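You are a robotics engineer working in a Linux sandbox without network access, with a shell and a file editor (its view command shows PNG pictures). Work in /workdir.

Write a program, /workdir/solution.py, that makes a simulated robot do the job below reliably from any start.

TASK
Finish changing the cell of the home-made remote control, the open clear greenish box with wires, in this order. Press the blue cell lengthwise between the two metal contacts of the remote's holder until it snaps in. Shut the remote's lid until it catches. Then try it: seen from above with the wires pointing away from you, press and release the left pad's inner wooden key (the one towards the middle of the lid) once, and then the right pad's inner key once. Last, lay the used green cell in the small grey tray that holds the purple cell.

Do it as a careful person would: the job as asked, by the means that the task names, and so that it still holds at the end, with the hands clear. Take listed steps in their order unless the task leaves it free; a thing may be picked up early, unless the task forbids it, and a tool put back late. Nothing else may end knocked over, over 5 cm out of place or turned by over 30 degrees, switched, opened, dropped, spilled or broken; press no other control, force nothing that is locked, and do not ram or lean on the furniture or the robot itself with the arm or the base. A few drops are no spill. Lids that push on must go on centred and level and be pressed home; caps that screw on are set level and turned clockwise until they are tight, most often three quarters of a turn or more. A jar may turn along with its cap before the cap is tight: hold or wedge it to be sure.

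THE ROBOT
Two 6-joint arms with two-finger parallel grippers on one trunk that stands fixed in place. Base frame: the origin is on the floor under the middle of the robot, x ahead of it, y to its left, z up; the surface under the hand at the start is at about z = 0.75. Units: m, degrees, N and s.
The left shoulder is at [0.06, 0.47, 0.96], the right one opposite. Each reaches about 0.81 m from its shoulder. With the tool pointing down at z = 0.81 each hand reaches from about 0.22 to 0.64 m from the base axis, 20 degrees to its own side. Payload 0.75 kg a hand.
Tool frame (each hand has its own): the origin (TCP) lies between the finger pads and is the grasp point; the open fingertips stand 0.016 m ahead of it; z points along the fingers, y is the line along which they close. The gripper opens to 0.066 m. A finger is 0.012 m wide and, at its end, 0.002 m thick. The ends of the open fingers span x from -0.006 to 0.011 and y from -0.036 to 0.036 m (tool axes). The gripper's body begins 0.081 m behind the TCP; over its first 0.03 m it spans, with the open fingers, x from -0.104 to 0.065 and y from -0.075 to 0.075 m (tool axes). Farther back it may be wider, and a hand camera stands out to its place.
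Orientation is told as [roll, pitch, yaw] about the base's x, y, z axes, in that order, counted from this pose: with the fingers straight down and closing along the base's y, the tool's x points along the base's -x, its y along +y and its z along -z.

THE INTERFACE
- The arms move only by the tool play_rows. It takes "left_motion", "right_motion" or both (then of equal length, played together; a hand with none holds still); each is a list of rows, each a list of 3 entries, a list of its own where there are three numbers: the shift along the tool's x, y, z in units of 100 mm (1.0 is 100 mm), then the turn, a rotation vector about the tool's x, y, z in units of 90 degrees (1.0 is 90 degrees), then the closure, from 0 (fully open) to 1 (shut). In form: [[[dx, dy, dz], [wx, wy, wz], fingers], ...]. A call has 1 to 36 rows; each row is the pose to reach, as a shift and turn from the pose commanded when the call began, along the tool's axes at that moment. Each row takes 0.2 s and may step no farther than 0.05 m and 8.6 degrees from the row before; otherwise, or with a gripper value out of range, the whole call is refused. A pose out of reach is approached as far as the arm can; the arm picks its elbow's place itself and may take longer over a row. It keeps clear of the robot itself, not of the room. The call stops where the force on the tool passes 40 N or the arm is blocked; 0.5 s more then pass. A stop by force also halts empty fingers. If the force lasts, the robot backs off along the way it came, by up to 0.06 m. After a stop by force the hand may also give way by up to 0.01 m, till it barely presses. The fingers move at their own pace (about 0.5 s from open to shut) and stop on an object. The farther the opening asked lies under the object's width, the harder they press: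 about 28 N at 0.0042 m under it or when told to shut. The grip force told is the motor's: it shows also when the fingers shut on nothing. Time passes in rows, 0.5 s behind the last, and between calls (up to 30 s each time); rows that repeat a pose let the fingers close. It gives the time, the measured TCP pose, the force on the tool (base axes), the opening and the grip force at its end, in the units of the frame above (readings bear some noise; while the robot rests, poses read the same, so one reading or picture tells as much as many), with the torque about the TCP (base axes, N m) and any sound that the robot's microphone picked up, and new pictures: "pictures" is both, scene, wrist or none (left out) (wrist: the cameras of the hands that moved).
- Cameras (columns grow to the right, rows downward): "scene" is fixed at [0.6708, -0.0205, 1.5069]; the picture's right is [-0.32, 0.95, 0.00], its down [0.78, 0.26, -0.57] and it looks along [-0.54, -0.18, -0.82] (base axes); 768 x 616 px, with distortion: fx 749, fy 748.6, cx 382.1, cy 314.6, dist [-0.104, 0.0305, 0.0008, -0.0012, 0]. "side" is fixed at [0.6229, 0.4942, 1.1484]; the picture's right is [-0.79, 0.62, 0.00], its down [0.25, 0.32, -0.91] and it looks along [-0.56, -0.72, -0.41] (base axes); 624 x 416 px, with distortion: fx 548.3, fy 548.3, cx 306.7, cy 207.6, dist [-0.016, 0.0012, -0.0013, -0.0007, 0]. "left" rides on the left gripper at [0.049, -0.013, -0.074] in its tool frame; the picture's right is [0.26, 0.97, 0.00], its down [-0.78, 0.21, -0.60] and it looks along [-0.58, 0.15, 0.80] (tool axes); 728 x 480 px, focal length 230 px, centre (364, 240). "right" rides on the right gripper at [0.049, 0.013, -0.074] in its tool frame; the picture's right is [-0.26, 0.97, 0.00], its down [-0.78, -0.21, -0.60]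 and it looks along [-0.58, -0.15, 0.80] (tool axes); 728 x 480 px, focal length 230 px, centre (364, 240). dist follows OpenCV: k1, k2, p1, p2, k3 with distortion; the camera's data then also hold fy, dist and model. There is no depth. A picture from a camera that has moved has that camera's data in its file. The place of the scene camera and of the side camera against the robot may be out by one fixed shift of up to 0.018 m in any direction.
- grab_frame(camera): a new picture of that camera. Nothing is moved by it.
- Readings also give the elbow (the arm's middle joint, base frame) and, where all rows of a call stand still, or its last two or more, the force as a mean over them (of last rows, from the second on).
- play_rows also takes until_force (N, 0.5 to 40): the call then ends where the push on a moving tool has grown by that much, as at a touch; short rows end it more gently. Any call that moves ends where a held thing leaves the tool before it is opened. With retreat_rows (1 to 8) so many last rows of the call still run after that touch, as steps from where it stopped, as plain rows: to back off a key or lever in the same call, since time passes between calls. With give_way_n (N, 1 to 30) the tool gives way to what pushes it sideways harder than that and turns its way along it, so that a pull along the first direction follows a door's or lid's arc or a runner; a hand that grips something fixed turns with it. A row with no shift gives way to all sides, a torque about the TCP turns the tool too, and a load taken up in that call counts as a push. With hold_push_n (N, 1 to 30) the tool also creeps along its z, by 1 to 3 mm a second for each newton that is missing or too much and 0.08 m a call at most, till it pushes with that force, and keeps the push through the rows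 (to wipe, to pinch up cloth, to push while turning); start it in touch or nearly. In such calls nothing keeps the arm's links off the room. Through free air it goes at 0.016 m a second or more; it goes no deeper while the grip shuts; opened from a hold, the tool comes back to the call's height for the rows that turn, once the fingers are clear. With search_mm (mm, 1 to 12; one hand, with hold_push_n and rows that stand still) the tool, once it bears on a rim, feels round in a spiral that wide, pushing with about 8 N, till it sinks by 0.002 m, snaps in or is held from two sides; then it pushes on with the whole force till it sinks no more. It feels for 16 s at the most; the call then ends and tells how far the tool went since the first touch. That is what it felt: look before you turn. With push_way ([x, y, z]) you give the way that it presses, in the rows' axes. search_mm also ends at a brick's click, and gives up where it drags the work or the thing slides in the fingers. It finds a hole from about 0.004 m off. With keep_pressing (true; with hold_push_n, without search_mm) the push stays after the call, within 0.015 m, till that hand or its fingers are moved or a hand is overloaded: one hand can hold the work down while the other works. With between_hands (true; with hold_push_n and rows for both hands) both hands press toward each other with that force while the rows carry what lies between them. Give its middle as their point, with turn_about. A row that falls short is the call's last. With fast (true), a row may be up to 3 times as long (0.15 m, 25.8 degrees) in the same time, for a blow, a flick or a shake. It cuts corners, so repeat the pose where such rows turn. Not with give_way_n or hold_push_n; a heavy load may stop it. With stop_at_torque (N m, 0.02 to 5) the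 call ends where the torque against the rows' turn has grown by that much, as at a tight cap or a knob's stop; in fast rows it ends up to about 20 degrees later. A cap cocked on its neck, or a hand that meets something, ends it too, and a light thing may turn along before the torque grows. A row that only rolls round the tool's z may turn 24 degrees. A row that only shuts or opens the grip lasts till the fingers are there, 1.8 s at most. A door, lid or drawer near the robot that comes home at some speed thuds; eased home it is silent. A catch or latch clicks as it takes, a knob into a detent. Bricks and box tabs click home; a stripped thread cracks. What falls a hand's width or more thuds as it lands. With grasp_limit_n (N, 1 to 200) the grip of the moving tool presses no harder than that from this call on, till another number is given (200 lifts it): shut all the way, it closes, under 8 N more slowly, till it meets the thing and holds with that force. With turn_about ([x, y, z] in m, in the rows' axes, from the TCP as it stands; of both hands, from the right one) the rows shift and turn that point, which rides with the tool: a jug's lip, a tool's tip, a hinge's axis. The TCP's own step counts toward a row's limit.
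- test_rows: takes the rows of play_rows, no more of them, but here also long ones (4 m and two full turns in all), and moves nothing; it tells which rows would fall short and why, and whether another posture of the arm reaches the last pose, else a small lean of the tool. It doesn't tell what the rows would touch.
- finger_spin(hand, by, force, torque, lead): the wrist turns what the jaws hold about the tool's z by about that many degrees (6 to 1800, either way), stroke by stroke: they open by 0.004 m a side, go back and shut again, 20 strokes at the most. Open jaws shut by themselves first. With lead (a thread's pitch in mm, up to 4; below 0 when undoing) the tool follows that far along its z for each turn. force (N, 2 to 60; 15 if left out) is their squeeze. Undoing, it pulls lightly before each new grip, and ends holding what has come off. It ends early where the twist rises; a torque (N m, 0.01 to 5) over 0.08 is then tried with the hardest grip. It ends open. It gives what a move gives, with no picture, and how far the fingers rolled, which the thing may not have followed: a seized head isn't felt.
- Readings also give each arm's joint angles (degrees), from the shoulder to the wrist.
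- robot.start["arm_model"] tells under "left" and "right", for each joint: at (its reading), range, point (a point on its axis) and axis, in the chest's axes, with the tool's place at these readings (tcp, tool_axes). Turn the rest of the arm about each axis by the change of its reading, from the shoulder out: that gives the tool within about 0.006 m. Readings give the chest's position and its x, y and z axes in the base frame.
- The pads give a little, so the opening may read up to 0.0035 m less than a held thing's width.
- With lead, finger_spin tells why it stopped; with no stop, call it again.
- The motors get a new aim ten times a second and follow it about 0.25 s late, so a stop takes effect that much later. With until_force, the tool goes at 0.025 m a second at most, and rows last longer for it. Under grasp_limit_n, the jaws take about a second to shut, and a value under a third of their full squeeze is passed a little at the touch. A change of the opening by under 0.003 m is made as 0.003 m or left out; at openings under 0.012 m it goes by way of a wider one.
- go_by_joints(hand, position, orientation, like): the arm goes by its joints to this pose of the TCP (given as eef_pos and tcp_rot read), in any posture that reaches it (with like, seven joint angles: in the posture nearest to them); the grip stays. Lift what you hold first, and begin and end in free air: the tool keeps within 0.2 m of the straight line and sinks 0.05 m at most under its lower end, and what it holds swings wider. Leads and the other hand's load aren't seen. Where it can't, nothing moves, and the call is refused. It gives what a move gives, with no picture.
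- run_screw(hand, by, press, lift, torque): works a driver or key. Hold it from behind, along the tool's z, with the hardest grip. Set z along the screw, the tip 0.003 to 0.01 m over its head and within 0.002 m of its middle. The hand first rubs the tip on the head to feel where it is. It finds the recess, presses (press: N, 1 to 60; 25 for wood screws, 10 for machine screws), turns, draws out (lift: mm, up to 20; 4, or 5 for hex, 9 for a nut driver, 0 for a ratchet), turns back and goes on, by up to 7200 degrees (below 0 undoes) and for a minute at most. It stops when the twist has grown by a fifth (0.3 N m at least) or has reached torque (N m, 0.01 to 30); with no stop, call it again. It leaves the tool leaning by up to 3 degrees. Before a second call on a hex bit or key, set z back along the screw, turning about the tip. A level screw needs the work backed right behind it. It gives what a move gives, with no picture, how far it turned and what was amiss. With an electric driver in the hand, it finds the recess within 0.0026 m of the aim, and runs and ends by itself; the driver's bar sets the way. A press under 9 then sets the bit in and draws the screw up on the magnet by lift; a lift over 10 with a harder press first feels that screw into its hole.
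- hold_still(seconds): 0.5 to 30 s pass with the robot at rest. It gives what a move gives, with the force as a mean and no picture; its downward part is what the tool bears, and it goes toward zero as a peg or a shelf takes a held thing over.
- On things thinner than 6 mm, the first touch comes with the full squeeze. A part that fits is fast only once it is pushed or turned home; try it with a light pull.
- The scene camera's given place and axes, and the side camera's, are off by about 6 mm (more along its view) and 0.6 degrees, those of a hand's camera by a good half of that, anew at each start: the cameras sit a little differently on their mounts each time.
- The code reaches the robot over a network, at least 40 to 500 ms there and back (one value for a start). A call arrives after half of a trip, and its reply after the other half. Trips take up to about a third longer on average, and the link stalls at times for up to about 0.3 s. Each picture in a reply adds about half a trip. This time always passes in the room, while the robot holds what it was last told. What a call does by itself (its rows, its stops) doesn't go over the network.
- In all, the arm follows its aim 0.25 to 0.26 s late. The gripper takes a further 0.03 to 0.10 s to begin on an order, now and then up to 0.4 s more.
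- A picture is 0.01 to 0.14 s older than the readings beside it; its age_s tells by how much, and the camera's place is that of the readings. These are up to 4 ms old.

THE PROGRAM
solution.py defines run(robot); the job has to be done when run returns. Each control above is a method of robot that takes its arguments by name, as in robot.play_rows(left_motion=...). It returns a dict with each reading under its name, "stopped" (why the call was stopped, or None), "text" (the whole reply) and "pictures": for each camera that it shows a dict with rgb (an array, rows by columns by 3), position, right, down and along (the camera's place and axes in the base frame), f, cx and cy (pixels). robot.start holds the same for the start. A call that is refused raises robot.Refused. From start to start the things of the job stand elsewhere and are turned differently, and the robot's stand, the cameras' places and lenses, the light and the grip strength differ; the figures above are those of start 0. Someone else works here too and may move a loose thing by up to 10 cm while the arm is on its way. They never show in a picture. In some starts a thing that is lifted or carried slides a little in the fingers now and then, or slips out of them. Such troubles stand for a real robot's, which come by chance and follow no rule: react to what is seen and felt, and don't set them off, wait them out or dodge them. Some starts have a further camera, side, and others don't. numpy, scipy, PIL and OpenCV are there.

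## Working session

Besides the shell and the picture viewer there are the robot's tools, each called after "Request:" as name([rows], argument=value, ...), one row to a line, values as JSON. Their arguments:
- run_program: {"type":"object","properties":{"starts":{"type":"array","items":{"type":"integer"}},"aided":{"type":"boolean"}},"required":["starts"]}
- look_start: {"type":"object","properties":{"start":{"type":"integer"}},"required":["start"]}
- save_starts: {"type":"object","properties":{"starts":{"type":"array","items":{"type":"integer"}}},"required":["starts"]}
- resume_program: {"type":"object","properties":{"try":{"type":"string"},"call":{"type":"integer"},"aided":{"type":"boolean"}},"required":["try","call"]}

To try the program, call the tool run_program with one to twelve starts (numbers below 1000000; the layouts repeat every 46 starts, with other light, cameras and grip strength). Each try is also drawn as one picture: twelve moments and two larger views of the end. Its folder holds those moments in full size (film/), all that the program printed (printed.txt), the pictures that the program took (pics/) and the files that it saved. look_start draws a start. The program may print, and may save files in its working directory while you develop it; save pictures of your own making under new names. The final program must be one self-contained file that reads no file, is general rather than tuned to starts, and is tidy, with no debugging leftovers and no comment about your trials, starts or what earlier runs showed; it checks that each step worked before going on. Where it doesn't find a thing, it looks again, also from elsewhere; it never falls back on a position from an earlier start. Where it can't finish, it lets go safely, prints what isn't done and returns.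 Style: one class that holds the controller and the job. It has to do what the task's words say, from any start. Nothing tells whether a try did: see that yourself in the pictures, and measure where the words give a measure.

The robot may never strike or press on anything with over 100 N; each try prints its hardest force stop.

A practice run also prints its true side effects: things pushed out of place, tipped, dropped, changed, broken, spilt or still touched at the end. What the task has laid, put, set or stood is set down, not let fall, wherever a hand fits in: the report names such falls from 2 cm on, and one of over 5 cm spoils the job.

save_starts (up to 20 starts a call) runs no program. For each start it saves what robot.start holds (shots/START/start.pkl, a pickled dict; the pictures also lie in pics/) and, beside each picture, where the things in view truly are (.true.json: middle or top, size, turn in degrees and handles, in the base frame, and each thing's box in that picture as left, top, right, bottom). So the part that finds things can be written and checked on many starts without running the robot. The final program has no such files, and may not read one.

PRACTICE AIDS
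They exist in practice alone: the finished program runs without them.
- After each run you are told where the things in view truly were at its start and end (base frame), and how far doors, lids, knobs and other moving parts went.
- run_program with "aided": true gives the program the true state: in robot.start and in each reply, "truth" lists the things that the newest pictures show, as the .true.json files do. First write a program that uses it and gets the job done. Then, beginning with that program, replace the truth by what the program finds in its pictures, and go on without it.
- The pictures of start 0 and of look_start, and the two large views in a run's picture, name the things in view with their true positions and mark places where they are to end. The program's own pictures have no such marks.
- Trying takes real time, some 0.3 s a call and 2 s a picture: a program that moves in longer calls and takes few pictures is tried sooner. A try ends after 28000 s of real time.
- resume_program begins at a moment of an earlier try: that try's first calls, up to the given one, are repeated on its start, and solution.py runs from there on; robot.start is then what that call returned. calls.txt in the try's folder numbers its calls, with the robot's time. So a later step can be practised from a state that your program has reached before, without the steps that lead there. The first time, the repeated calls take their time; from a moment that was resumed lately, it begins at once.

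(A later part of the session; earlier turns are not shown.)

```bash
cd /workdir; cat src/60_job.py
```

```text
# ---------------------------------------------------------------- the controller and the job

NAMES = {'remote': 'the remote', 'tray': 'the tray', 'blue': 'the blue cell', 'green': 'the green cell'}
OUTLOOKS = ((0.36, 0.13, 0), (0.5, 0.14, 0), (0.42, 0.2, 150), (0.34, 0.03, -80))
TRIES = 6


class CellChange:
    """Changes the remote's cell. A step that meets a setback raises RuntimeError and is begun anew."""

    def __init__(self, robot):
        self.robot = robot
        self.arms = []
        start = robot.start
        for name in HANDS:
            model = start['arm_model'][name]
            shoulder, elbow, wrist, tcp = (np.array(model['point'] + [model['tcp']]) + start['chest position'])[[1, 3, 5, 7]]
            mount = inv(view_of(start['pictures'][name]).pose) @ tool_pose(start[name + '_eef_pos'], start[name + '_tcp_rot'])
            self.arms.append(SimpleNamespace(
                name=name, side=np.sign(shoulder[1]), shoulder=shoulder, upper=norm(elbow - shoulder), fore=norm(wrist - elbow),
                hand=norm(tcp - wrist), closure=0.0, told_mount=mount, mount=mount, parked=False, held=None,
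                lag=np.radians([[-0.15, 0.4, 0.4, -0.3, -0.2, -0.1], [0.15, 2.8, 0.6, 0.3, 0.2, 0.1]])))
        self.outlooks = [(camera, None) for camera in ('scene', 'side') if camera in start['pictures']]
        self.outlooks += [(arm, tool_pose((x, y * arm.side, 0.97), (0, 0, yaw * arm.side)))
                          for x, y, yaw in OUTLOOKS for arm in self.arms]
        self.next_outlook = {name: cycle(self.outlooks) for name in NAMES}
        self.places = {}
        self.lid, self.loaded, self.heard = LID_OPEN, False, ''
        self.read(start)

    # ------------------------------------------------------------ moving

    def read(self, reply):
        for arm in self.arms:
            arm.at = tool_pose(reply[arm.name + '_eef_pos'], reply[arm.name + '_tcp_rot'])
            arm.opening, arm.joints = reply[arm.name + '_opening'], list(reply[arm.name + '_joint angles'])
        self.heard += reply.get('heard') or ''
        return reply

    def take_over(self, arm):
        """Makes the commanded pose, from which rows are counted, a known one."""
        arm.aim = arm.at
        angles = Rotation.from_matrix(arm.at[:3, :3] @ DOWN).as_euler('xyz', degrees=True)
        self.read(self.robot.go_by_joints(hand=arm.name, position=arm.at[:3, 3].tolist(), orientation=angles.tolist(),
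                                          like=arm.joints))

    def play(self, arm, aims, gap=None):
        """Commands these poses one after the other, with the fingers gap apart; gives why that was stopped, if it was."""
        if gap is not None:
            arm.closure = float(np.clip(1 - gap / OPEN_GAP, 0, 1))
        aims, arm.parked = list(aims), False
        while aims:
            rows, last, back = [], arm.aim, inv(arm.aim)
            while aims and len(rows) < 36 and norm(rotvec(back @ last)) < 2.8:
                step = inv(last) @ aims[0]
                parts = np.ceil(max(norm(step[:3, 3]) / 0.045, norm(rotvec(step)) / 0.14))
                last = aims.pop(0) if parts <= 1 else last @ rigid(step[:3, 3] / parts, rotvec(step) / parts)
                row = back @ last
                rows.append([(row[:3, 3] * 10).tolist(), (rotvec(row) * 2 / np.pi).tolist(), arm.closure])
            arm.aim = last
            reply = self.read(self.robot.play_rows(**{arm.name + '_motion': rows}, pictures='none'))
            if reply['stopped'] or any('out of reach' in key for key in reply):
                self.take_over(arm)
            if reply['stopped']:
                return reply['stopped']
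        return None

    def move(self, arm, *goals, pace=0.03, gap=None):
        """Takes the tool through the goals and learns from where it lands how far its joints lag."""
        aims, travel = aims_for(arm, way_through(arm, arm.at, goals, pace))
        stopped = self.play(arm, [pose_of(arm, q) for q in aims + aims[-1:]], gap)
        if stopped:
            raise RuntimeError(f'the {arm.name} arm was stopped ({stopped})')
        seen = joints_of(arm, arm.at) - joints_of(arm, arm.aim)
        for joint in np.nonzero(np.abs(travel) > 0.01)[0]:
            way = int(travel[joint] < 0)
            arm.lag[way, joint] += 0.5 * np.clip(seen[joint] - arm.lag[way, joint], -0.01, 0.01)

    def set_gap(self, arm, gap):
        self.play(arm, [arm.aim] * 3, gap)

    def rise(self, arm, height):
        """Draws the hand back along its fingers till their tips are this high over the table."""
        missing = TABLE + height - carry(arm.at, TIP)[2]
        if missing > 0.006:
            self.move(arm, leaned(arm, arm.at @ rigid((0, 0, missing / arm.at[2, 2]))), pace=0.012)

    def park(self, arm):
        if not arm.parked:
            self.rise(arm, HOVER)
            self.move(arm, tool_pose((0.3, 0.42 * arm.side, 1.0), (0, 0, 0)), pace=0.04, gap=OPEN_GAP)
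            arm.parked = True

    def travel(self, arm, goal, gap=None):
        """Goes to a pose clear of the remote's lid, with the other arm out of the way."""
        for other in self.arms:
            if other is not arm:
                self.park(other)
        self.rise(arm, CARRY_HEIGHT if arm.held else min(HOVER, carry(goal, TIP)[2] - TABLE))
        hulls = GRIPPER + [CARRIED] * bool(arm.held)
        self.move(arm, *route(arm, goal, max(gap or 0, arm.opening), self.obstacles(), hulls),
                  pace=0.018 if arm.held else 0.03, gap=gap)

    def obstacles(self):
        if 'remote' not in self.places:
            return PLATFORM
        return np.vstack([PLATFORM, carry(self.places['remote'], np.vstack([BOX_POINTS, carry(lid_pose(self.lid), LID_POINTS)]))])

    def approach(self, arm, name, goal, lifts, tolerance, gap=None):
        """Closes in on a thing by stages and looks again at each; goal(lift) is the tool's pose by its latest place.

        The hand always arrives from above, since it rests firmly only after a move down. The tolerance is along its axes.
        """
        stage, lead = 0, []
        for _ in range(len(lifts) + 7):
            if stage == 0:
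                self.travel(arm, goal(lifts[0]), gap)
            else:
                self.move(arm, *map(goal, [*lead, lifts[stage]]), pace=0.008)
            self.track(arm, name)
            miss, lead = carry(inv(arm.at) @ goal(lifts[stage]), TIP) - TIP, []
            if norm(miss) > 0.01 + lifts[stage] / 4:
                stage = 0
            elif stage + 1 < len(lifts):
                stage += 1
            elif all(np.abs(miss) < tolerance):
                return
            else:
                tolerance, lead = 1.4 * tolerance, [lifts[stage] + 0.008]
        raise RuntimeError(f'the hand did not settle at {NAMES[name]}')

    def push(self, arm, contact, force):
        """Goes on to the pose contact, presses down on the remote and comes back, all in one call; gives what was heard."""
        down = way_between(arm, arm.at, contact, 0.004)
        back = way_between(arm, contact, leaned(arm, rigid((0, 0, 0.012)) @ arm.at), 0.008)
        aims, turn = aims_for(arm, down + back)[0], len(aims_for(arm, down)[0])
        give = give_of(arm, joints_of(arm, contact), -force * self.places['remote'][:3, 2])
        aims[turn:turn] = [aims[turn - 1] + share * give for share in (0.25, 0.5, 0.75, 1, 1, 1, 0.5)]
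        self.heard = ''
        if self.play(arm, [pose_of(arm, q) for q in aims + aims[-1:]]):
            self.move(arm, back[-1], pace=0.008)
        return self.heard

    # ------------------------------------------------------------ looking

    def grab(self, camera):
        return view_of(self.robot.grab_frame(camera=camera)['pictures'][camera])

    def look(self, arm):
        """A picture of the hand's camera; it also tells how a held cell lies in the fingers now."""
        view = arm.view = self.grab(arm.name)
        arm.at = view.tool = view.pose @ arm.told_mount
        view.pose = view.tool @ inv(arm.mount)
        mask_fingers(view, arm.mount, arm.opening)
        if arm.held:
            self.check_grip(arm, view)
            mask_out(view, cell_outline(view, arm.mount @ arm.held.cell)[0])
        return view

    def calibrate(self, arm):
        """Finds how the camera sits on the hand by looking at the fingers against a wall."""
        gaps = (OPEN_GAP, 0.03)
        for pitch, yaw in ((-55, 0), (-65, 35), (-45, -25)):
            self.move(arm, tool_pose((0.45, 0.3 * arm.side, 1.05), (0, pitch, yaw * arm.side)), pace=0.04)
            views = []
            for gap in gaps:
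                self.set_gap(arm, gap)
                views.append(self.grab(arm.name))
            mount, share = fit_mount(views, gaps, arm.told_mount)
            if share > 0.75:
                arm.mount = mount
                return

    def find(self, view, name):
        """Seeks a thing in a picture, first where it was; notes its place and tells whether it was found."""
        known = self.places.get(name)
        place = self.find_cell(view, name, known) if name in HUES else self.find_model(view, name, known)
        if place is not None:
            self.places[name] = place
        return place is not None

    def find_cell(self, view, colour, known):
        if known is None:
            return next(iter(cells_in(view, colour)), None)
        place, share, visible = fit_cell([view], colour, known, (0.004, 0.004, 0.005, 0.07, 0.1))
        if share < 0.75 or visible < 0.3:
            others = [other for other in cells_in(view, colour) if norm(other[:3, 3] - known[:3, 3]) < 0.15]
            if others:
                place = others[0]
            elif share < 0.5 or visible < 0.3:
                return None
        return level_cell(place[:3, 3], place[:3, 0] * np.sign(place[:3, 0] @ known[:3, 0]))

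    def find_model(self, view, name, known):
        model = TRAY if name == 'tray' else remote_model(self.lid, self.loaded)
        found = [] if known is None else [align(view, model, known, [0.006] * 3 + [0.03] * 3, (0.003, 0.0015, 0.0007))]
        if not found or found[0][1] < 0.6:
            found.append(search(view, model, [place for place, _ in found]))
        place, score = max(found, key=lambda one: one[1])
        if score > 0.5 and (name != 'tray' or score > 0.7 or colour_of(view, place @ rigid(PURPLE_AT)) == 'purple'):
            return place
        return None

    def track(self, arm, name):
        if not self.find(self.look(arm), name):
            del self.places[name]
            raise RuntimeError(f'{NAMES[name]} is not where it was')
        return self.places[name]

    def survey(self, name):
        """Seeks a thing from one outlook after another, going on where the last search for it left off."""
        for camera, pose in islice(self.next_outlook[name], len(self.outlooks)):
            if pose is None:
                for arm in self.arms:
                    self.park(arm)
            else:
                self.travel(camera, reachable(camera, pose), OPEN_GAP)
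            if self.find(self.grab(camera) if pose is None else self.look(camera), name):
                return
        raise RuntimeError(f'{NAMES[name]} was not found')

    def handiest(self, name, points):
        """The arm, and the side for its camera, that work most easily at these points of a thing."""
        def cost(choice):
            arm, side = choice
            poses = [self.places[name] @ tip_at(point, (side, 0, 0)) for point in points]
            turn = norm(rotvec(inv(arm.at) @ poses[0]))
            return max(strain(arm, pose) + stretch(arm, pose) for pose in poses) + 0.1 * arm.parked + 0.03 * turn

        return min(((arm, side) for arm in self.arms for side in (1, -1)), key=cost)

    def hover(self, arm, name, side, beyond=0.0):
        """Looks at a thing from above, or from so far beyond the end of it that the camera is on."""
        place = self.places[name]
        across = side * place[:3, 0]
        point = [*(place[:2, 3] + beyond * across[:2]), TABLE + HOVER]
        self.travel(arm, reachable(arm, tip_at(point, across)), OPEN_GAP)
        return self.track(arm, name)

    def inspect(self, name):
        """Finds a thing if its place is not known, and takes a close look at it; gives the arm that looked."""
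        if name not in self.places:
            self.survey(name)
        for _ in range(3):
            arm, side = self.handiest(name, [(0, 0, 0)])
            before = self.places[name]
            if norm(self.hover(arm, name, side)[:3, 3] - before[:3, 3]) < 0.045:
                break
        self.next_outlook[name] = cycle(self.outlooks)
        return arm

    def find_plus_end(self, arm):
        """Looks at both ends of the blue cell and lets its x axis point to the plus end."""
        blue = {}
        for end in (1, -1):
            place = self.hover(arm, 'blue', end, 0.1)
            blue[end] = sleeve_on_end(arm.view, place, end)
        self.places['blue'] = level_cell(place[:3, 3], max(blue, key=blue.get) * place[:3, 0])

    # ------------------------------------------------------------ handling a cell

    def check_grip(self, arm, view):
        """Makes sure that the cell is still held, and measures how it lies between the fingers."""
        held = arm.held
        if not 0.009 < arm.opening < 0.016:
            self.places[held.colour], arm.held = level_cell(carry(view.tool @ held.cell, (0, 0, 0)), (view.tool @ held.cell)[:3, 0]), None
            raise RuntimeError(f'{NAMES[held.colour]} has left the fingers')
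        cell, share, _ = fit_cell([view], held.colour, view.tool @ held.taken, (0.003, 0.0007, 0.0015, 0.06, 0.01))
        if share < 0.7:
            cell, share, _ = fit_cell([view], held.colour, view.tool @ held.cell, (0.008, 0.0007, 0.004, 0.2, 0.01), (16, 12, 8, 5, 3, 2))
            held.taken = inv(view.tool) @ cell if share > 0.7 else held.taken
        if share > 0.5:
            held.cell = inv(view.tool) @ cell

    def awkwardness(self, places, gap, grips=GRIPS):
        """For each arm and each grip, how awkward it is on a cell at the best of these places."""
        obstacles = self.obstacles()
        return np.array([[min(easiest_roll(arm, place, grip, gap, obstacles)[0] for place in places) for grip in grips]
                         for arm in self.arms])

    def pick(self, colour, costs):
        """Takes a cell with the arm and the grip that cost least; gives the arm."""
        index, choice = np.unravel_index(costs.argmin(), costs.shape)
        arm, grip, planned = self.arms[index], GRIPS[choice], self.places[colour]
        roll = easiest_roll(arm, planned, grip, PICK_GAP, self.obstacles())[1]

        def goal(lift):
            place = self.places[colour]
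            if norm(place[:3, 3] - planned[:3, 3]) > 0.045 or place[:3, 0] @ planned[:3, 0] < 0.9:
                raise RuntimeError(f'{NAMES[colour]} has moved')
            return leaned(arm, holding(place, rigid((0, 0, lift)) @ grip, roll))

        self.approach(arm, colour, goal, (0.1, 0.05, 0.02, 0), mm(6, 3, 2.2), PICK_GAP)
        cell = inv(arm.view.tool) @ self.places[colour]
        cell = level_cell(cell[:3, 3] * (1, 0, 1), cell[:3, 0] * (1, 0, 1), (0, 0, -1))
        self.set_gap(arm, 0)
        arm.held = SimpleNamespace(colour=colour, cell=cell, taken=cell, source=self.places[colour])
        self.rise(arm, CARRY_HEIGHT)
        self.look(arm)
        return arm

    def let_go(self, arm, gap):
        place = arm.at @ arm.held.cell
        self.places[arm.held.colour], arm.held = level_cell(place[:3, 3], place[:3, 0]), None
        self.set_gap(arm, gap)
        self.rise(arm, 0.05)

    def put(self, arm, name):
        """Lays the held cell in the remote's holder or in the tray."""
        berth, obstacles = BERTHS[name], self.obstacles()
        (cost, roll), target = min(((easiest_roll(arm, self.places[name] @ place, inv(arm.held.cell), berth.gap, obstacles), place)
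                                    for place in berth.places), key=lambda one: one[0])

        def goal(lift):
            grip = inv(arm.held.cell)
            spare = max(0.001, berth.ledge - fingertips(holding(target, grip, roll), berth.gap)[:, 2].min())
            shift = (0, 0, spare) + np.multiply(berth.lead, lift > 0.025)
            pose = self.places[name] @ rigid(shift) @ holding(target, rigid((0, 0, lift)) @ grip, roll)
            if lift < 0.025 and strain(arm, pose) > cost + 25:
                raise RuntimeError(f'{NAMES[name]} has moved out of reach for this grip')
            return leaned(arm, pose, about=arm.held.cell[:3, 3])

        self.approach(arm, name, goal, berth.lifts, berth.tolerance)
        self.let_go(arm, berth.gap)

    def free_spot(self, view, level, arms):
        """A bare place on the table that these arms reach well."""
        points, seen, taken = bare_table(view, level)
        room = cKDTree(np.vstack([points[taken | ~seen], self.obstacles()])[:, :2]).query(points[:, :2])[0]
        far = np.max([norm(points[:, :2] - arm.shoulder[:2], axis=1) for arm in arms], axis=0)
        cost = (np.maximum(0, 0.055 - room) / 0.01) ** 2 + (np.maximum(0, far - 0.54) / 0.03) ** 2
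        cost += (np.maximum(0, 0.3 - points[:, 0]) / 0.02) ** 2 + norm(points - view.pose[:3, 3], axis=1)
        return points[cost.argmin()]

    def set_down(self, arm, place):
        """Lays the held cell on the table."""
        grip = inv(arm.held.cell)
        roll = easiest_roll(arm, place, grip, PICK_GAP, self.obstacles())[1]
        above, near, down = (reachable(arm, rigid((0, 0, lift)) @ holding(place, grip, roll))
                             for lift in (CARRY_HEIGHT, 0.012, -0.003))
        self.travel(arm, above)
        self.look(arm)
        self.move(arm, near, pace=0.008)
        self.push_down(arm, down)
        self.let_go(arm, 0.03)

    def push_down(self, arm, pose):
        self.play(arm, [pose_of(arm, q) for q in aims_for(arm, way_between(arm, arm.at, pose, 0.003) + [pose])[0]])

    def bring(self, colour, name):
        """Takes a cell to its berth; where no one grip suits both ends of the way, it is laid down in between."""
        berths = [self.places[name] @ place for place in BERTHS[name].places]
        here, there = self.awkwardness([self.places[colour]], PICK_GAP), self.awkwardness(berths, BERTHS[name].gap)
        if (here + there).min() > here.min() + there.min() + 2.5:
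            first, second = self.arms[here.min(1).argmin()], self.arms[there.min(1).argmin()]
            for arm in self.arms:
                self.park(arm)
            spot = self.free_spot(self.grab('scene'), TABLE, (first, second))
            swing = np.subtract(*(np.arctan2(*(point - second.shoulder)[1::-1]) for point in (spot, berths[0][:3, 3])))
            spot = level_cell((*spot[:2], self.places[colour][2, 3]), carry(rigid(turn=(0, 0, swing)), berths[0][:3, 0] * (1, 1, 0)))
            self.set_down(self.pick(colour, here + self.awkwardness([spot], PICK_GAP)), spot)
            here = self.awkwardness([self.places[colour]], PICK_GAP)
        arm = self.pick(colour, here + there)
        self.put(arm, name)
        return arm

    def cell_in(self, arm, colour, name):
        """The cell's pose in the frame of the remote or the tray, both taken from the hand's last picture."""
        if not self.find(arm.view, colour):
            self.places.pop(colour, None)
            raise RuntimeError(f'{NAMES[colour]} is not in {NAMES[name]}')
        return inv(self.places[name]) @ self.places[colour]

    # ------------------------------------------------------------ the steps of the job

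    def on_holder(self, cell):
        return abs(cell[0, 0]) > 0.96 and all(np.abs(cell[:3, 3] - SEAT) < mm(7, 4, 13))

    def load_cell(self):
        arm = self.inspect('remote')
        self.loaded = 'blue' in self.places and self.find(arm.view, 'blue') and self.on_holder(self.cell_in(arm, 'blue', 'remote'))
        if not self.loaded:
            arm = self.inspect('blue')
            self.find_plus_end(arm)
            arm = self.bring('blue', 'remote')
            self.track(arm, 'remote')
        cell = self.cell_in(arm, 'blue', 'remote')
        for force in (12, 18, 24, 28):
            self.loaded = self.on_holder(cell)
            if not self.loaded:
                raise RuntimeError('the blue cell does not lie on the holder')
            arm, heard = self.press_cell(cell, force)
            cell = self.measure_cell(arm)
            if self.on_holder(cell) and cell[2, 3] < SEAT[2] + (0.004 if 'snap' in heard else 0.002):
                return
        raise RuntimeError('the blue cell did not snap in')

    def measure_cell(self, arm):
        """The blue cell's pose in the remote, from two pictures taken side by side."""
        views = []
        for shift, gap in ((mm(0, 4, 20), 0.025), (mm(0, 55, 0), OPEN_GAP)):
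            self.move(arm, reachable(arm, rigid(self.places['remote'][:3, :3] @ shift) @ arm.at), pace=0.012, gap=gap)
            place = self.track(arm, 'remote')
            views.append(SimpleNamespace(**{**vars(arm.view), 'pose': inv(place) @ arm.view.pose}))
            if len(views) == 1:
                cell = self.cell_in(arm, 'blue', 'remote')
        return fit_cell(views, 'blue', cell, (0.003, 0.003, 0.006, 0.1, 0.05))[0]

    def press_cell(self, cell, force):
        """Presses the cell down with the fingers a little apart, towards its raised end; gives the arm and what was heard."""
        raised = np.clip(cell[2, 0] * np.sign(cell[0, 0]) * 0.2, -0.014, 0.014)
        seat = rigid(SEAT + (raised, 0, 0))
        grips = [rigid((0, 0, GRIP_DEPTH + 0.006)) @ grip for grip in GRIPS if abs(carry(grip, TIP)[0]) < 0.005]
        costs = self.awkwardness([self.places['remote'] @ seat], PRESS_GAP, grips)
        costs += [[0.5 * arm.parked + 0.1 * norm(rotvec(inv(arm.at) @ self.places['remote'] @ grip)) for grip in grips] for arm in self.arms]
        index, choice = np.unravel_index(costs.argmin(), costs.shape)
        arm, grip = self.arms[index], grips[choice]
        roll = easiest_roll(arm, self.places['remote'] @ seat, grip, PRESS_GAP, self.obstacles())[1]

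        def goal(lift):
            return leaned(arm, self.places['remote'] @ rigid((0, 0, lift)) @ holding(seat, grip, roll), PRESS_STRETCH)

        self.approach(arm, 'remote', goal, (0.035, 0.022, 0.013), mm(4, 1.5, 4), PRESS_GAP)
        return arm, self.push(arm, goal(0), force)

    def shut_lid(self):
        if 'remote' not in self.places:
            self.inspect('remote')
        arm, side = self.handiest('remote', [lid_point(LID_OPEN, 0.06, 0.01), CATCH])
        self.raise_lid(arm, side)
        self.swing_lid(arm, side)
        for force in (10, 16, 22):
            heard = self.press(arm, side, CATCH, force)
            self.lid = 0.0
            if 'click' in heard:
                self.rise(arm, 0.06)
                self.track(arm, 'remote')
                return
        raise RuntimeError('the lid did not catch')

    def raise_lid(self, arm, side):
        """Stands the lid up between both fingers, since a push from behind would only slide the light remote along."""
        end = self.places['remote'] @ lid_pose(np.radians(80)) @ tip_at(HINGE + mm(2, 36, 3), (side, 0, 0), (0, -1, 0))
        hand = inv(self.places['remote']) @ leaned(arm, end, PRESS_STRETCH)
        forward = hand[:3, 1] * np.sign(hand[1, 1])

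        def straddle(angle, lift=0.0):
            inner, outer = lid_point(angle, 0.036, 0.002), lid_point(angle, LID_DEPTH, LID_THICKNESS)
            gap = (inner - outer) @ forward
            point = inner - gap / 2 * forward - lift * hand[:3, 2] + 0.008 * hand[0, 2] * np.array([1, 0, 0])
            return leaned(arm, self.places['remote'] @ tip_at(point, hand[:3, 0], hand[:3, 2])), max(gap, LID_THICKNESS) + 0.002

        self.approach(arm, 'remote', lambda lift: straddle(LID_OPEN, lift)[0], (0.065, 0.035, 0), mm(4, 5, 5), 0.052)
        for angle in np.linspace(LID_OPEN, np.arctan2(-hand[2, 2], -hand[1, 2]), 6):
            pose, gap = straddle(angle)
            self.move(arm, pose, pace=0.004, gap=gap)
        self.set_gap(arm, 0.035)
        self.rise(arm, HOVER)

    def swing_lid(self, arm, side):
        """Pushes the lid along its arc with the shut fingers."""
        def behind(angle, lift=0.0):
            return leaned(arm, self.places['remote'] @ tip_at(lid_point(np.radians(angle), 0.06, 0.01) + (0, 0, lift), (side, 0, 0)))

        start = self.track(arm, 'remote')
        self.move(arm, behind(135, 0.055), gap=0)
        self.move(arm, behind(135), pace=0.012)
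        for first, last in ((125, 75), (68, 45), (38, 14)):
            self.move(arm, *(behind(angle) for angle in np.linspace(first, last, 5)), pace=0.006)
            self.lid = np.radians(last)
            if norm(self.track(arm, 'remote')[:3, 3] - start[:3, 3]) > 0.02:
                self.lid = LID_OPEN
                raise RuntimeError('the remote slid along instead of shutting')
        self.lid = np.radians(5)

    def press(self, arm, side, point, force):
        """Presses a point of the lid with the shut fingers and releases it; gives what was heard."""
        def goal(lift):
            place = self.places['remote']
            pose = leaned(arm, place @ tip_at(point + (0, 0, lift), (side, 0, 0)), PRESS_STRETCH)
            corners = fingertips(pose, 0)
            weights = np.exp(-(corners - corners[0]) @ place[:3, 2] / 0.001)
            return rigid(carry(pose, TIP) - weights @ corners / weights.sum()) @ pose

        self.approach(arm, 'remote', goal, (0.04, 0.022, 0.011), mm(2.5, 2.5, 5), 0)
        return self.push(arm, goal(0), force)

    def try_key(self, pad):
        if 'remote' not in self.places:
            self.inspect('remote')
        arm, side = self.handiest('remote', list(INNER_KEYS.values()))
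        for force in (8, 12, 16):
            if 'click' in self.press(arm, side, INNER_KEYS[pad], force):
                return
        raise RuntimeError('the key did not click')

    def store_cell(self):
        self.inspect('tray')
        self.inspect('green')
        arm = self.bring('green', 'tray')
        self.set_gap(arm, OPEN_GAP)
        self.track(arm, 'tray')
        if any(np.abs(self.cell_in(arm, 'green', 'tray')[:3, 3]) > mm(18, 30, 19)):
            raise RuntimeError('the green cell does not lie in the tray')

    def prepare(self):
        for arm in self.arms:
            self.take_over(arm)
            self.calibrate(arm)
            self.park(arm)

    def recover(self):
        """Lays down what is still held and lifts the hands."""
        for arm in self.arms:
            if arm.held and arm.opening > 0.009:
                self.set_down(arm, arm.held.source)
            arm.held = None
            self.rise(arm, HOVER)

    def attempt(self, step):
        """Tries a step several times; gives the last setback if it never worked."""
        for again in range(TRIES):
            try:
                if again:
                    self.recover()
                return step()
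            except (RuntimeError, self.robot.Refused) as error:
                setback = str(error)
                print(f'Setback: {setback}.')
        return setback

    def run(self):
        steps = [('get the arms ready', self.prepare),
                 ('press the blue cell into the holder', self.load_cell),
                 ('shut the lid', self.shut_lid),
                 ("press the left pad's inner key", lambda: self.try_key('left')),
                 ("press the right pad's inner key", lambda: self.try_key('right')),
                 ('lay the green cell in the tray', self.store_cell)]
        while steps and self.attempt(steps[0][1]) is None:
            steps.pop(0)
        self.attempt(self.recover)
        for arm in self.arms:
            self.attempt(lambda: self.park(arm))
        print('Not done: ' + '; '.join(name for name, _ in steps) + '.' if steps else 'The job is done.')


def run(robot):
    CellChange(robot).run()
```

```bash
cd /workdir; cat src/10_geometry.py src/20_pictures.py src/25_fingers.py src/30_cells.py
```

```text
from itertools import cycle, islice
from types import SimpleNamespace

import cv2
import numpy as np
from scipy.ndimage import map_coordinates
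from scipy.spatial import ConvexHull, cKDTree
from scipy.spatial.transform import Rotation

inv = np.linalg.inv
norm = np.linalg.norm

TABLE = 0.75
WORK_AREA = ((0.17, 0.78), (-0.42, 0.42))


# ---------------------------------------------------------------- poses (4x4, metres, radians)

def rigid(shift=(0, 0, 0), turn=(0, 0, 0)):
    """A pose from a shift and a rotation vector."""
    pose = np.eye(4)
    pose[:3, :3] = cv2.Rodrigues(np.array(turn, float))[0]
    pose[:3, 3] = shift
    return pose


def frame(origin, z, x):
    """The pose with this z axis whose x axis lies nearest to x."""
    pose = rigid(origin)
    y = unit(np.cross(z, x))
    pose[:3, :3] = np.array([np.cross(y, unit(z)), y, unit(z)]).T
    return pose


def carry(pose, points):
    return np.asarray(points, float) @ pose[:3, :3].T + pose[:3, 3]


def rotvec(pose):
    return Rotation.from_matrix(pose[:3, :3]).as_rotvec()


def unit(vector):
    return np.asarray(vector, float) / (norm(vector, axis=-1, keepdims=True) + 1e-12)


def turned(pose, turn, about):
    """The pose turned by a rotation vector about a point, both in the outer frame."""
    return rigid(about, turn) @ rigid(-np.asarray(about)) @ pose


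def mm(*values):
    return np.array(values, float) / 1000


# ---------------------------------------------------------------- pictures

def view_of(shot):
    """A picture with its camera; free marks the pixels that the fingers leave."""
    rgb = np.asarray(shot['rgb'])[..., :3].astype(np.float32)
    return SimpleNamespace(
        rgb=rgb, free=np.ones(rgb.shape[:2], np.float32), pose=frame(shot['position'], shot['along'], shot['right']),
        focal=np.array([shot['f'], shot.get('fy') or shot['f']]), centre=np.array([shot['cx'], shot['cy']]) - 0.5,
        dist=shot.get('dist'))


def distort(view, xy):
    if view.dist is None:
        return xy
    k1, k2, p1, p2, k3 = view.dist
    x, y = xy[..., 0], xy[..., 1]
    r2 = np.minimum(x * x + y * y, 1.5)
    radial = 1 + r2 * (k1 + r2 * (k2 + r2 * k3))
    return np.stack([x * radial + 2 * p1 * x * y + p2 * (r2 + 2 * x * x),
                     y * radial + p1 * (r2 + 2 * y * y) + 2 * p2 * x * y], -1)


def project(view, points):
    """Pixels of points given in the camera's frame."""
    return distort(view, points[..., :2] / np.maximum(points[..., 2:], 0.005)) * view.focal + view.centre


def rays_of(view, pixels):
    seen = (np.asarray(pixels, float) - view.centre) / view.focal
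    xy = seen
    for _ in range(0 if view.dist is None else 5):
        xy = xy + seen - distort(view, xy)
    return np.concatenate([xy, np.ones_like(xy[..., :1])], -1)


def on_level(view, pixels, height):
    """Where the rays of these pixels meet a level plane."""
    rays = rays_of(view, pixels) @ view.pose[:3, :3].T
    return view.pose[:3, 3] + rays * (height - view.pose[2, 3]) / np.minimum(rays[..., 2:], -0.02)


def blur(image, sigma):
    return cv2.GaussianBlur(image, (0, 0), sigma)


def sample(image, pixels):
    """Values between the pixels; zero outside the picture."""
    return map_coordinates(image, [pixels[..., 1], pixels[..., 0]], order=1)


def find_edges(image, pixels, normals, reach):
    """Along each normal, the place of the steepest rise and its slope."""
    steps = np.arange(-reach - 1, reach + 1.01, 0.5)
    slope = 2 * np.gradient(sample(image, pixels[:, None] + normals[:, None] * steps[:, None]), axis=1)
    best = (slope * np.exp(-0.3 * (steps / reach) ** 2))[:, 2:-2].argmax(1) + 2
    before, peak, after = (slope[np.arange(len(best)), best + k] for k in (-1, 0, 1))
    shift = np.clip(0.25 * (before - after) / np.minimum(before - 2 * peak + after, -1e-9), -0.5, 0.5)
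    return pixels + normals * (steps[best] + shift)[:, None], peak


def fit_edges(outline, pictures, spread, least, reaches, values=None):
    """Fits the values that outline(values) turns into pixels and normals, one pair for each picture.

    The values are drawn towards zero as spread allows; an edge counts from the slope least on.
    Gives the values, the share of the visible outline that lies on an edge, and the share that is visible.
    """
    values = np.zeros(len(spread)) if values is None else values
    for reach in reaches:
        lines = outline(values)
        found = [find_edges(image, *line, reach) for (image, _), line in zip(pictures, lines)]
        edges, slope = (np.concatenate(part) for part in zip(*found))
        visible = np.concatenate([sample(free, line[0]) for (_, free), line in zip(pictures, lines)]) > 0.99
        normals = np.concatenate([line[1] for line in lines])
        trust = visible * np.clip(slope / least - 0.5, 0, 1)

        def misses(trial):
            return ((np.concatenate([line[0] for line in outline(trial)]) - edges) * normals).sum(1)

        miss = misses(values)
        jacobian = np.array([(misses(values + 0.02 * step) - miss) / 0.02 for step in np.diag(spread)]).T
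        change = np.zeros(len(spread))
        for _ in range(4):
            weight = trust / (1 + ((miss + jacobian @ change) / (0.3 * reach)) ** 2)
            weighted = jacobian.T * weight
            change = -np.linalg.solve(weighted @ jacobian + np.eye(len(spread)), weighted @ miss + values / spread)
        values = values + change * spread
    close = np.abs(miss + jacobian @ change) < 1.2
    return values, (trust * close).sum() / max(visible.sum(), 1), visible.mean()


# ---------------------------------------------------------------- fingers (tool frame in mm, y counted from the opening)

TIP = mm(5, 0, 15.3)
FINGER_HULLS = (
    [(0, 0, 15.3), (10, 0, 15.3), (10, 2, 15.3), (0, 2, 15.3), (-25, 6, -53), (22, 5, -30), (19, 20, -26), (-14, 20, -26)],
    [(x, y, z) for y in (5, 25.5) for x, z in ((22, -33), (28, -42), (31, -50), (30, -58), (26, -72), (-25, -55), (-25, -72))])
FINGER_EDGES = (((0, 0, 15.3), (-24.7, 6.8, -52.5), 1, np.linspace(0.04, 0.85, 16)),
                ((10, 0.85, 15.3), (17.5, 17.7, -22.5), -1, np.linspace(0.03, 0.42, 10)),
                ((10, 0.2, 15.3), (0, 0, 15.3), 1, np.linspace(0.25, 0.75, 4)))


def finger_points(points, opening, side):
    return (np.array(points) / 1000 + [0, opening / 2, 0]) * [1, side, 1]


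def mask_out(view, pixels):
    outline = cv2.convexHull(np.rint(pixels).astype(np.int32))
    cv2.fillConvexPoly(view.free, outline, 0)
    cv2.polylines(view.free, [outline], True, 0, 5)


def mask_fingers(view, mount, opening):
    for side in (1, -1):
        for hull in FINGER_HULLS:
            mask_out(view, project(view, carry(mount, finger_points(hull, opening, side))))


def fit_mount(views, openings, mount):
    """The tool's pose in its camera's frame, from the outlines of the dark fingers on a bright ground."""
    near = np.sign(inv(mount)[1, 3])
    samples = []
    for opening in openings:
        rows = [(a + share * (b - a), 0.02 * (b - a), side * outward)
                for side in (1, -1) for index, (*ends, outward, shares) in enumerate(FINGER_EDGES)
                if index < 2 or side != near or opening > 0.06
                for a, b in [finger_points(ends, opening, side)] for share in shares]
        samples.append([np.array(column) for column in zip(*rows)])

    def outline(values):
        pose = mount @ rigid(values[:3], values[3:])
        lines = []
        for view, (points, steps, outward) in zip(views, samples):
            pixels = project(view, carry(pose, points))
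            along = unit(project(view, carry(pose, points + steps)) - pixels)
            lines.append((pixels, along[:, ::-1] * [-1, 1] * outward[:, None]))
        return lines

    pictures = [(blur(view.rgb.mean(2), 0.8), view.free) for view in views]
    soft = [blur(np.log(image + 20), 2.5) for image, _ in pictures]

    def contrast(values):
        return sum((sample(image, pixels + 4 * normals) - sample(image, pixels - 4 * normals)).sum()
                   for image, (pixels, normals) in zip(soft, outline(values)))

    span = np.arange(-0.009, 0.0091, 0.002)
    coarse = max((np.array([x, y, z, 0, 0, 0]) for x in span for y in span for z in span), key=contrast)
    values, share, _ = fit_edges(outline, pictures, np.array([0.003] * 3 + [0.006] * 3), 3.0, (8, 5, 3, 3), coarse)
    return mount @ rigid(values[:3], values[3:]), share


# ---------------------------------------------------------------- cells (a cell's x axis runs along it, to its plus end)

CELL_LENGTH, CELL_RADIUS = 0.0476, 0.00655
HUES = {'blue': (-1, 0, 1), 'green': (-0.5, 1, -0.5), 'purple': (0.4, -1, 0.6)}


def tint(view, colour):
    """How strongly each pixel shows a cell's colour."""
    return view.rgb @ np.array(HUES[colour], np.float32) / (view.rgb.sum(2) + 120)


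def colour_of(view, place):
    """The name of the colour that a cell at place shows best, or None."""
    points = mm(*[(x, y, 0) for x in range(-20, 21, 4) for y in (-4, 0, 4)])
    pixels = project(view, carry(inv(view.pose) @ place, points))
    pixels = pixels[sample(view.free, pixels) > 0.99]
    levels = {colour: np.percentile(sample(tint(view, colour), pixels), 70) for colour in HUES if len(pixels)}
    return max((colour for colour in levels if levels[colour] > 0.06), key=levels.get, default=None)


def cell_outline(view, place):
    """Pixels and inward normals of the outline of a cell at place (camera frame)."""
    middle, axis = place[:3, 3], place[:3, 0]
    toward = (middle @ axis) * axis - middle
    limb = np.arccos(min(CELL_RADIUS / norm(toward), 0.99))
    toward = unit(toward)
    across = np.cross(axis, toward)
    runs = [(np.linspace(-0.46, 0.46, 14), np.full(14, side * limb)) for side in (1, -1)]
    for end in (0.5, -0.5):
        faces_us = end * (middle @ axis + end * CELL_LENGTH) < 0
        arc = np.linspace(-0.7, 0.7, 9)
        runs.append((np.full(9, end), np.pi + arc * (np.pi - limb) if faces_us else arc * limb))
    pixels, normals = [], []
    for shares, angles in runs:
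        points = middle + np.outer(shares * CELL_LENGTH, axis)
        points += CELL_RADIUS * (np.outer(np.cos(angles), toward) + np.outer(np.sin(angles), across))
        pixels.append(project(view, points))
        normals.append(unit(np.gradient(pixels[-1], axis=0))[:, ::-1] * [-1, 1])
    pixels, normals = np.concatenate(pixels), np.concatenate(normals)
    return pixels, normals * np.sign(((pixels.mean(0) - pixels) * normals).sum(1))[:, None]


def fit_cell(views, colour, guess, spread, reaches=(8, 5, 3, 2, 2)):
    """Refines a cell's pose; spread tells how far it may shift along its three axes and turn about y and z."""
    def pose(values):
        return guess @ rigid(values[:3], (0, *values[3:]))

    def outline(values):
        return [cell_outline(view, inv(view.pose) @ pose(values)) for view in views]

    def without_print(view):
        size = 1 + 2 * round(0.002 * view.focal[0] / norm(guess[:3, 3] - view.pose[:3, 3]))
        return cv2.morphologyEx(blur(tint(view, colour), 0.7), cv2.MORPH_CLOSE, np.ones((size, size)))

    pictures = [(without_print(view), view.free) for view in views]
    values, share, visible = fit_edges(outline, pictures, np.array(spread), 0.012, reaches)
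    return pose(values), share, visible


def level_cell(middle, axis, up=(0, 0, 1)):
    """A cell's pose with its x axis along axis and its z axis as near to up as that allows."""
    return frame(middle, np.cross(axis, np.cross(up, axis)), axis)


def sleeve_on_end(view, cell, end):
    """How blue a ring on an end face is: the sleeve covers the plus end up to its nub, the minus end is bare metal."""
    angles = np.linspace(0, 2 * np.pi, 24, endpoint=False)
    ring = np.c_[np.full(24, end * CELL_LENGTH / 2), 0.004 * np.cos(angles), 0.004 * np.sin(angles)]
    return sample(tint(view, 'blue'), project(view, carry(inv(view.pose) @ cell, ring))).mean()


def cells_in(view, colour):
    """Poses of the cells of this colour in the picture, the clearest first."""
    patches = cv2.morphologyEx((blur(tint(view, colour), 1.0) > 0.07) * view.free, cv2.MORPH_CLOSE, np.ones((5, 5)))
    count, labels, stats, _ = cv2.connectedComponentsWithStats(patches.astype(np.uint8))
    found = []
    for label in np.nonzero(stats[1:count, cv2.CC_STAT_AREA] > 40)[0] + 1:
        points = on_level(view, np.argwhere(labels == label)[:, ::-1], TABLE + 0.007)
        middle = points.mean(0)
        _, widths, axes = np.linalg.svd((points - middle) / np.sqrt(len(points) / 12), full_matrices=False)
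        if not (0.02 < widths[0] < 0.09 and all(low < at < high for at, (low, high) in zip(middle, WORK_AREA))):
            continue
        reach = max(4, round(0.006 * view.focal[0] / norm(middle - view.pose[:3, 3])))
        pose, share, visible = fit_cell([view], colour, level_cell(middle, axes[0]), (0.008, 0.008, 0.008, 0.08, 0.2),
                                        (reach, reach, 3, 2, 2))
        if share > 0.6 and visible > 0.4 and colour_of(view, pose) == colour:
            found.append((share * np.sqrt(visible), pose))
    return [pose for _, pose in sorted(found, key=lambda one: -one[0])]
```

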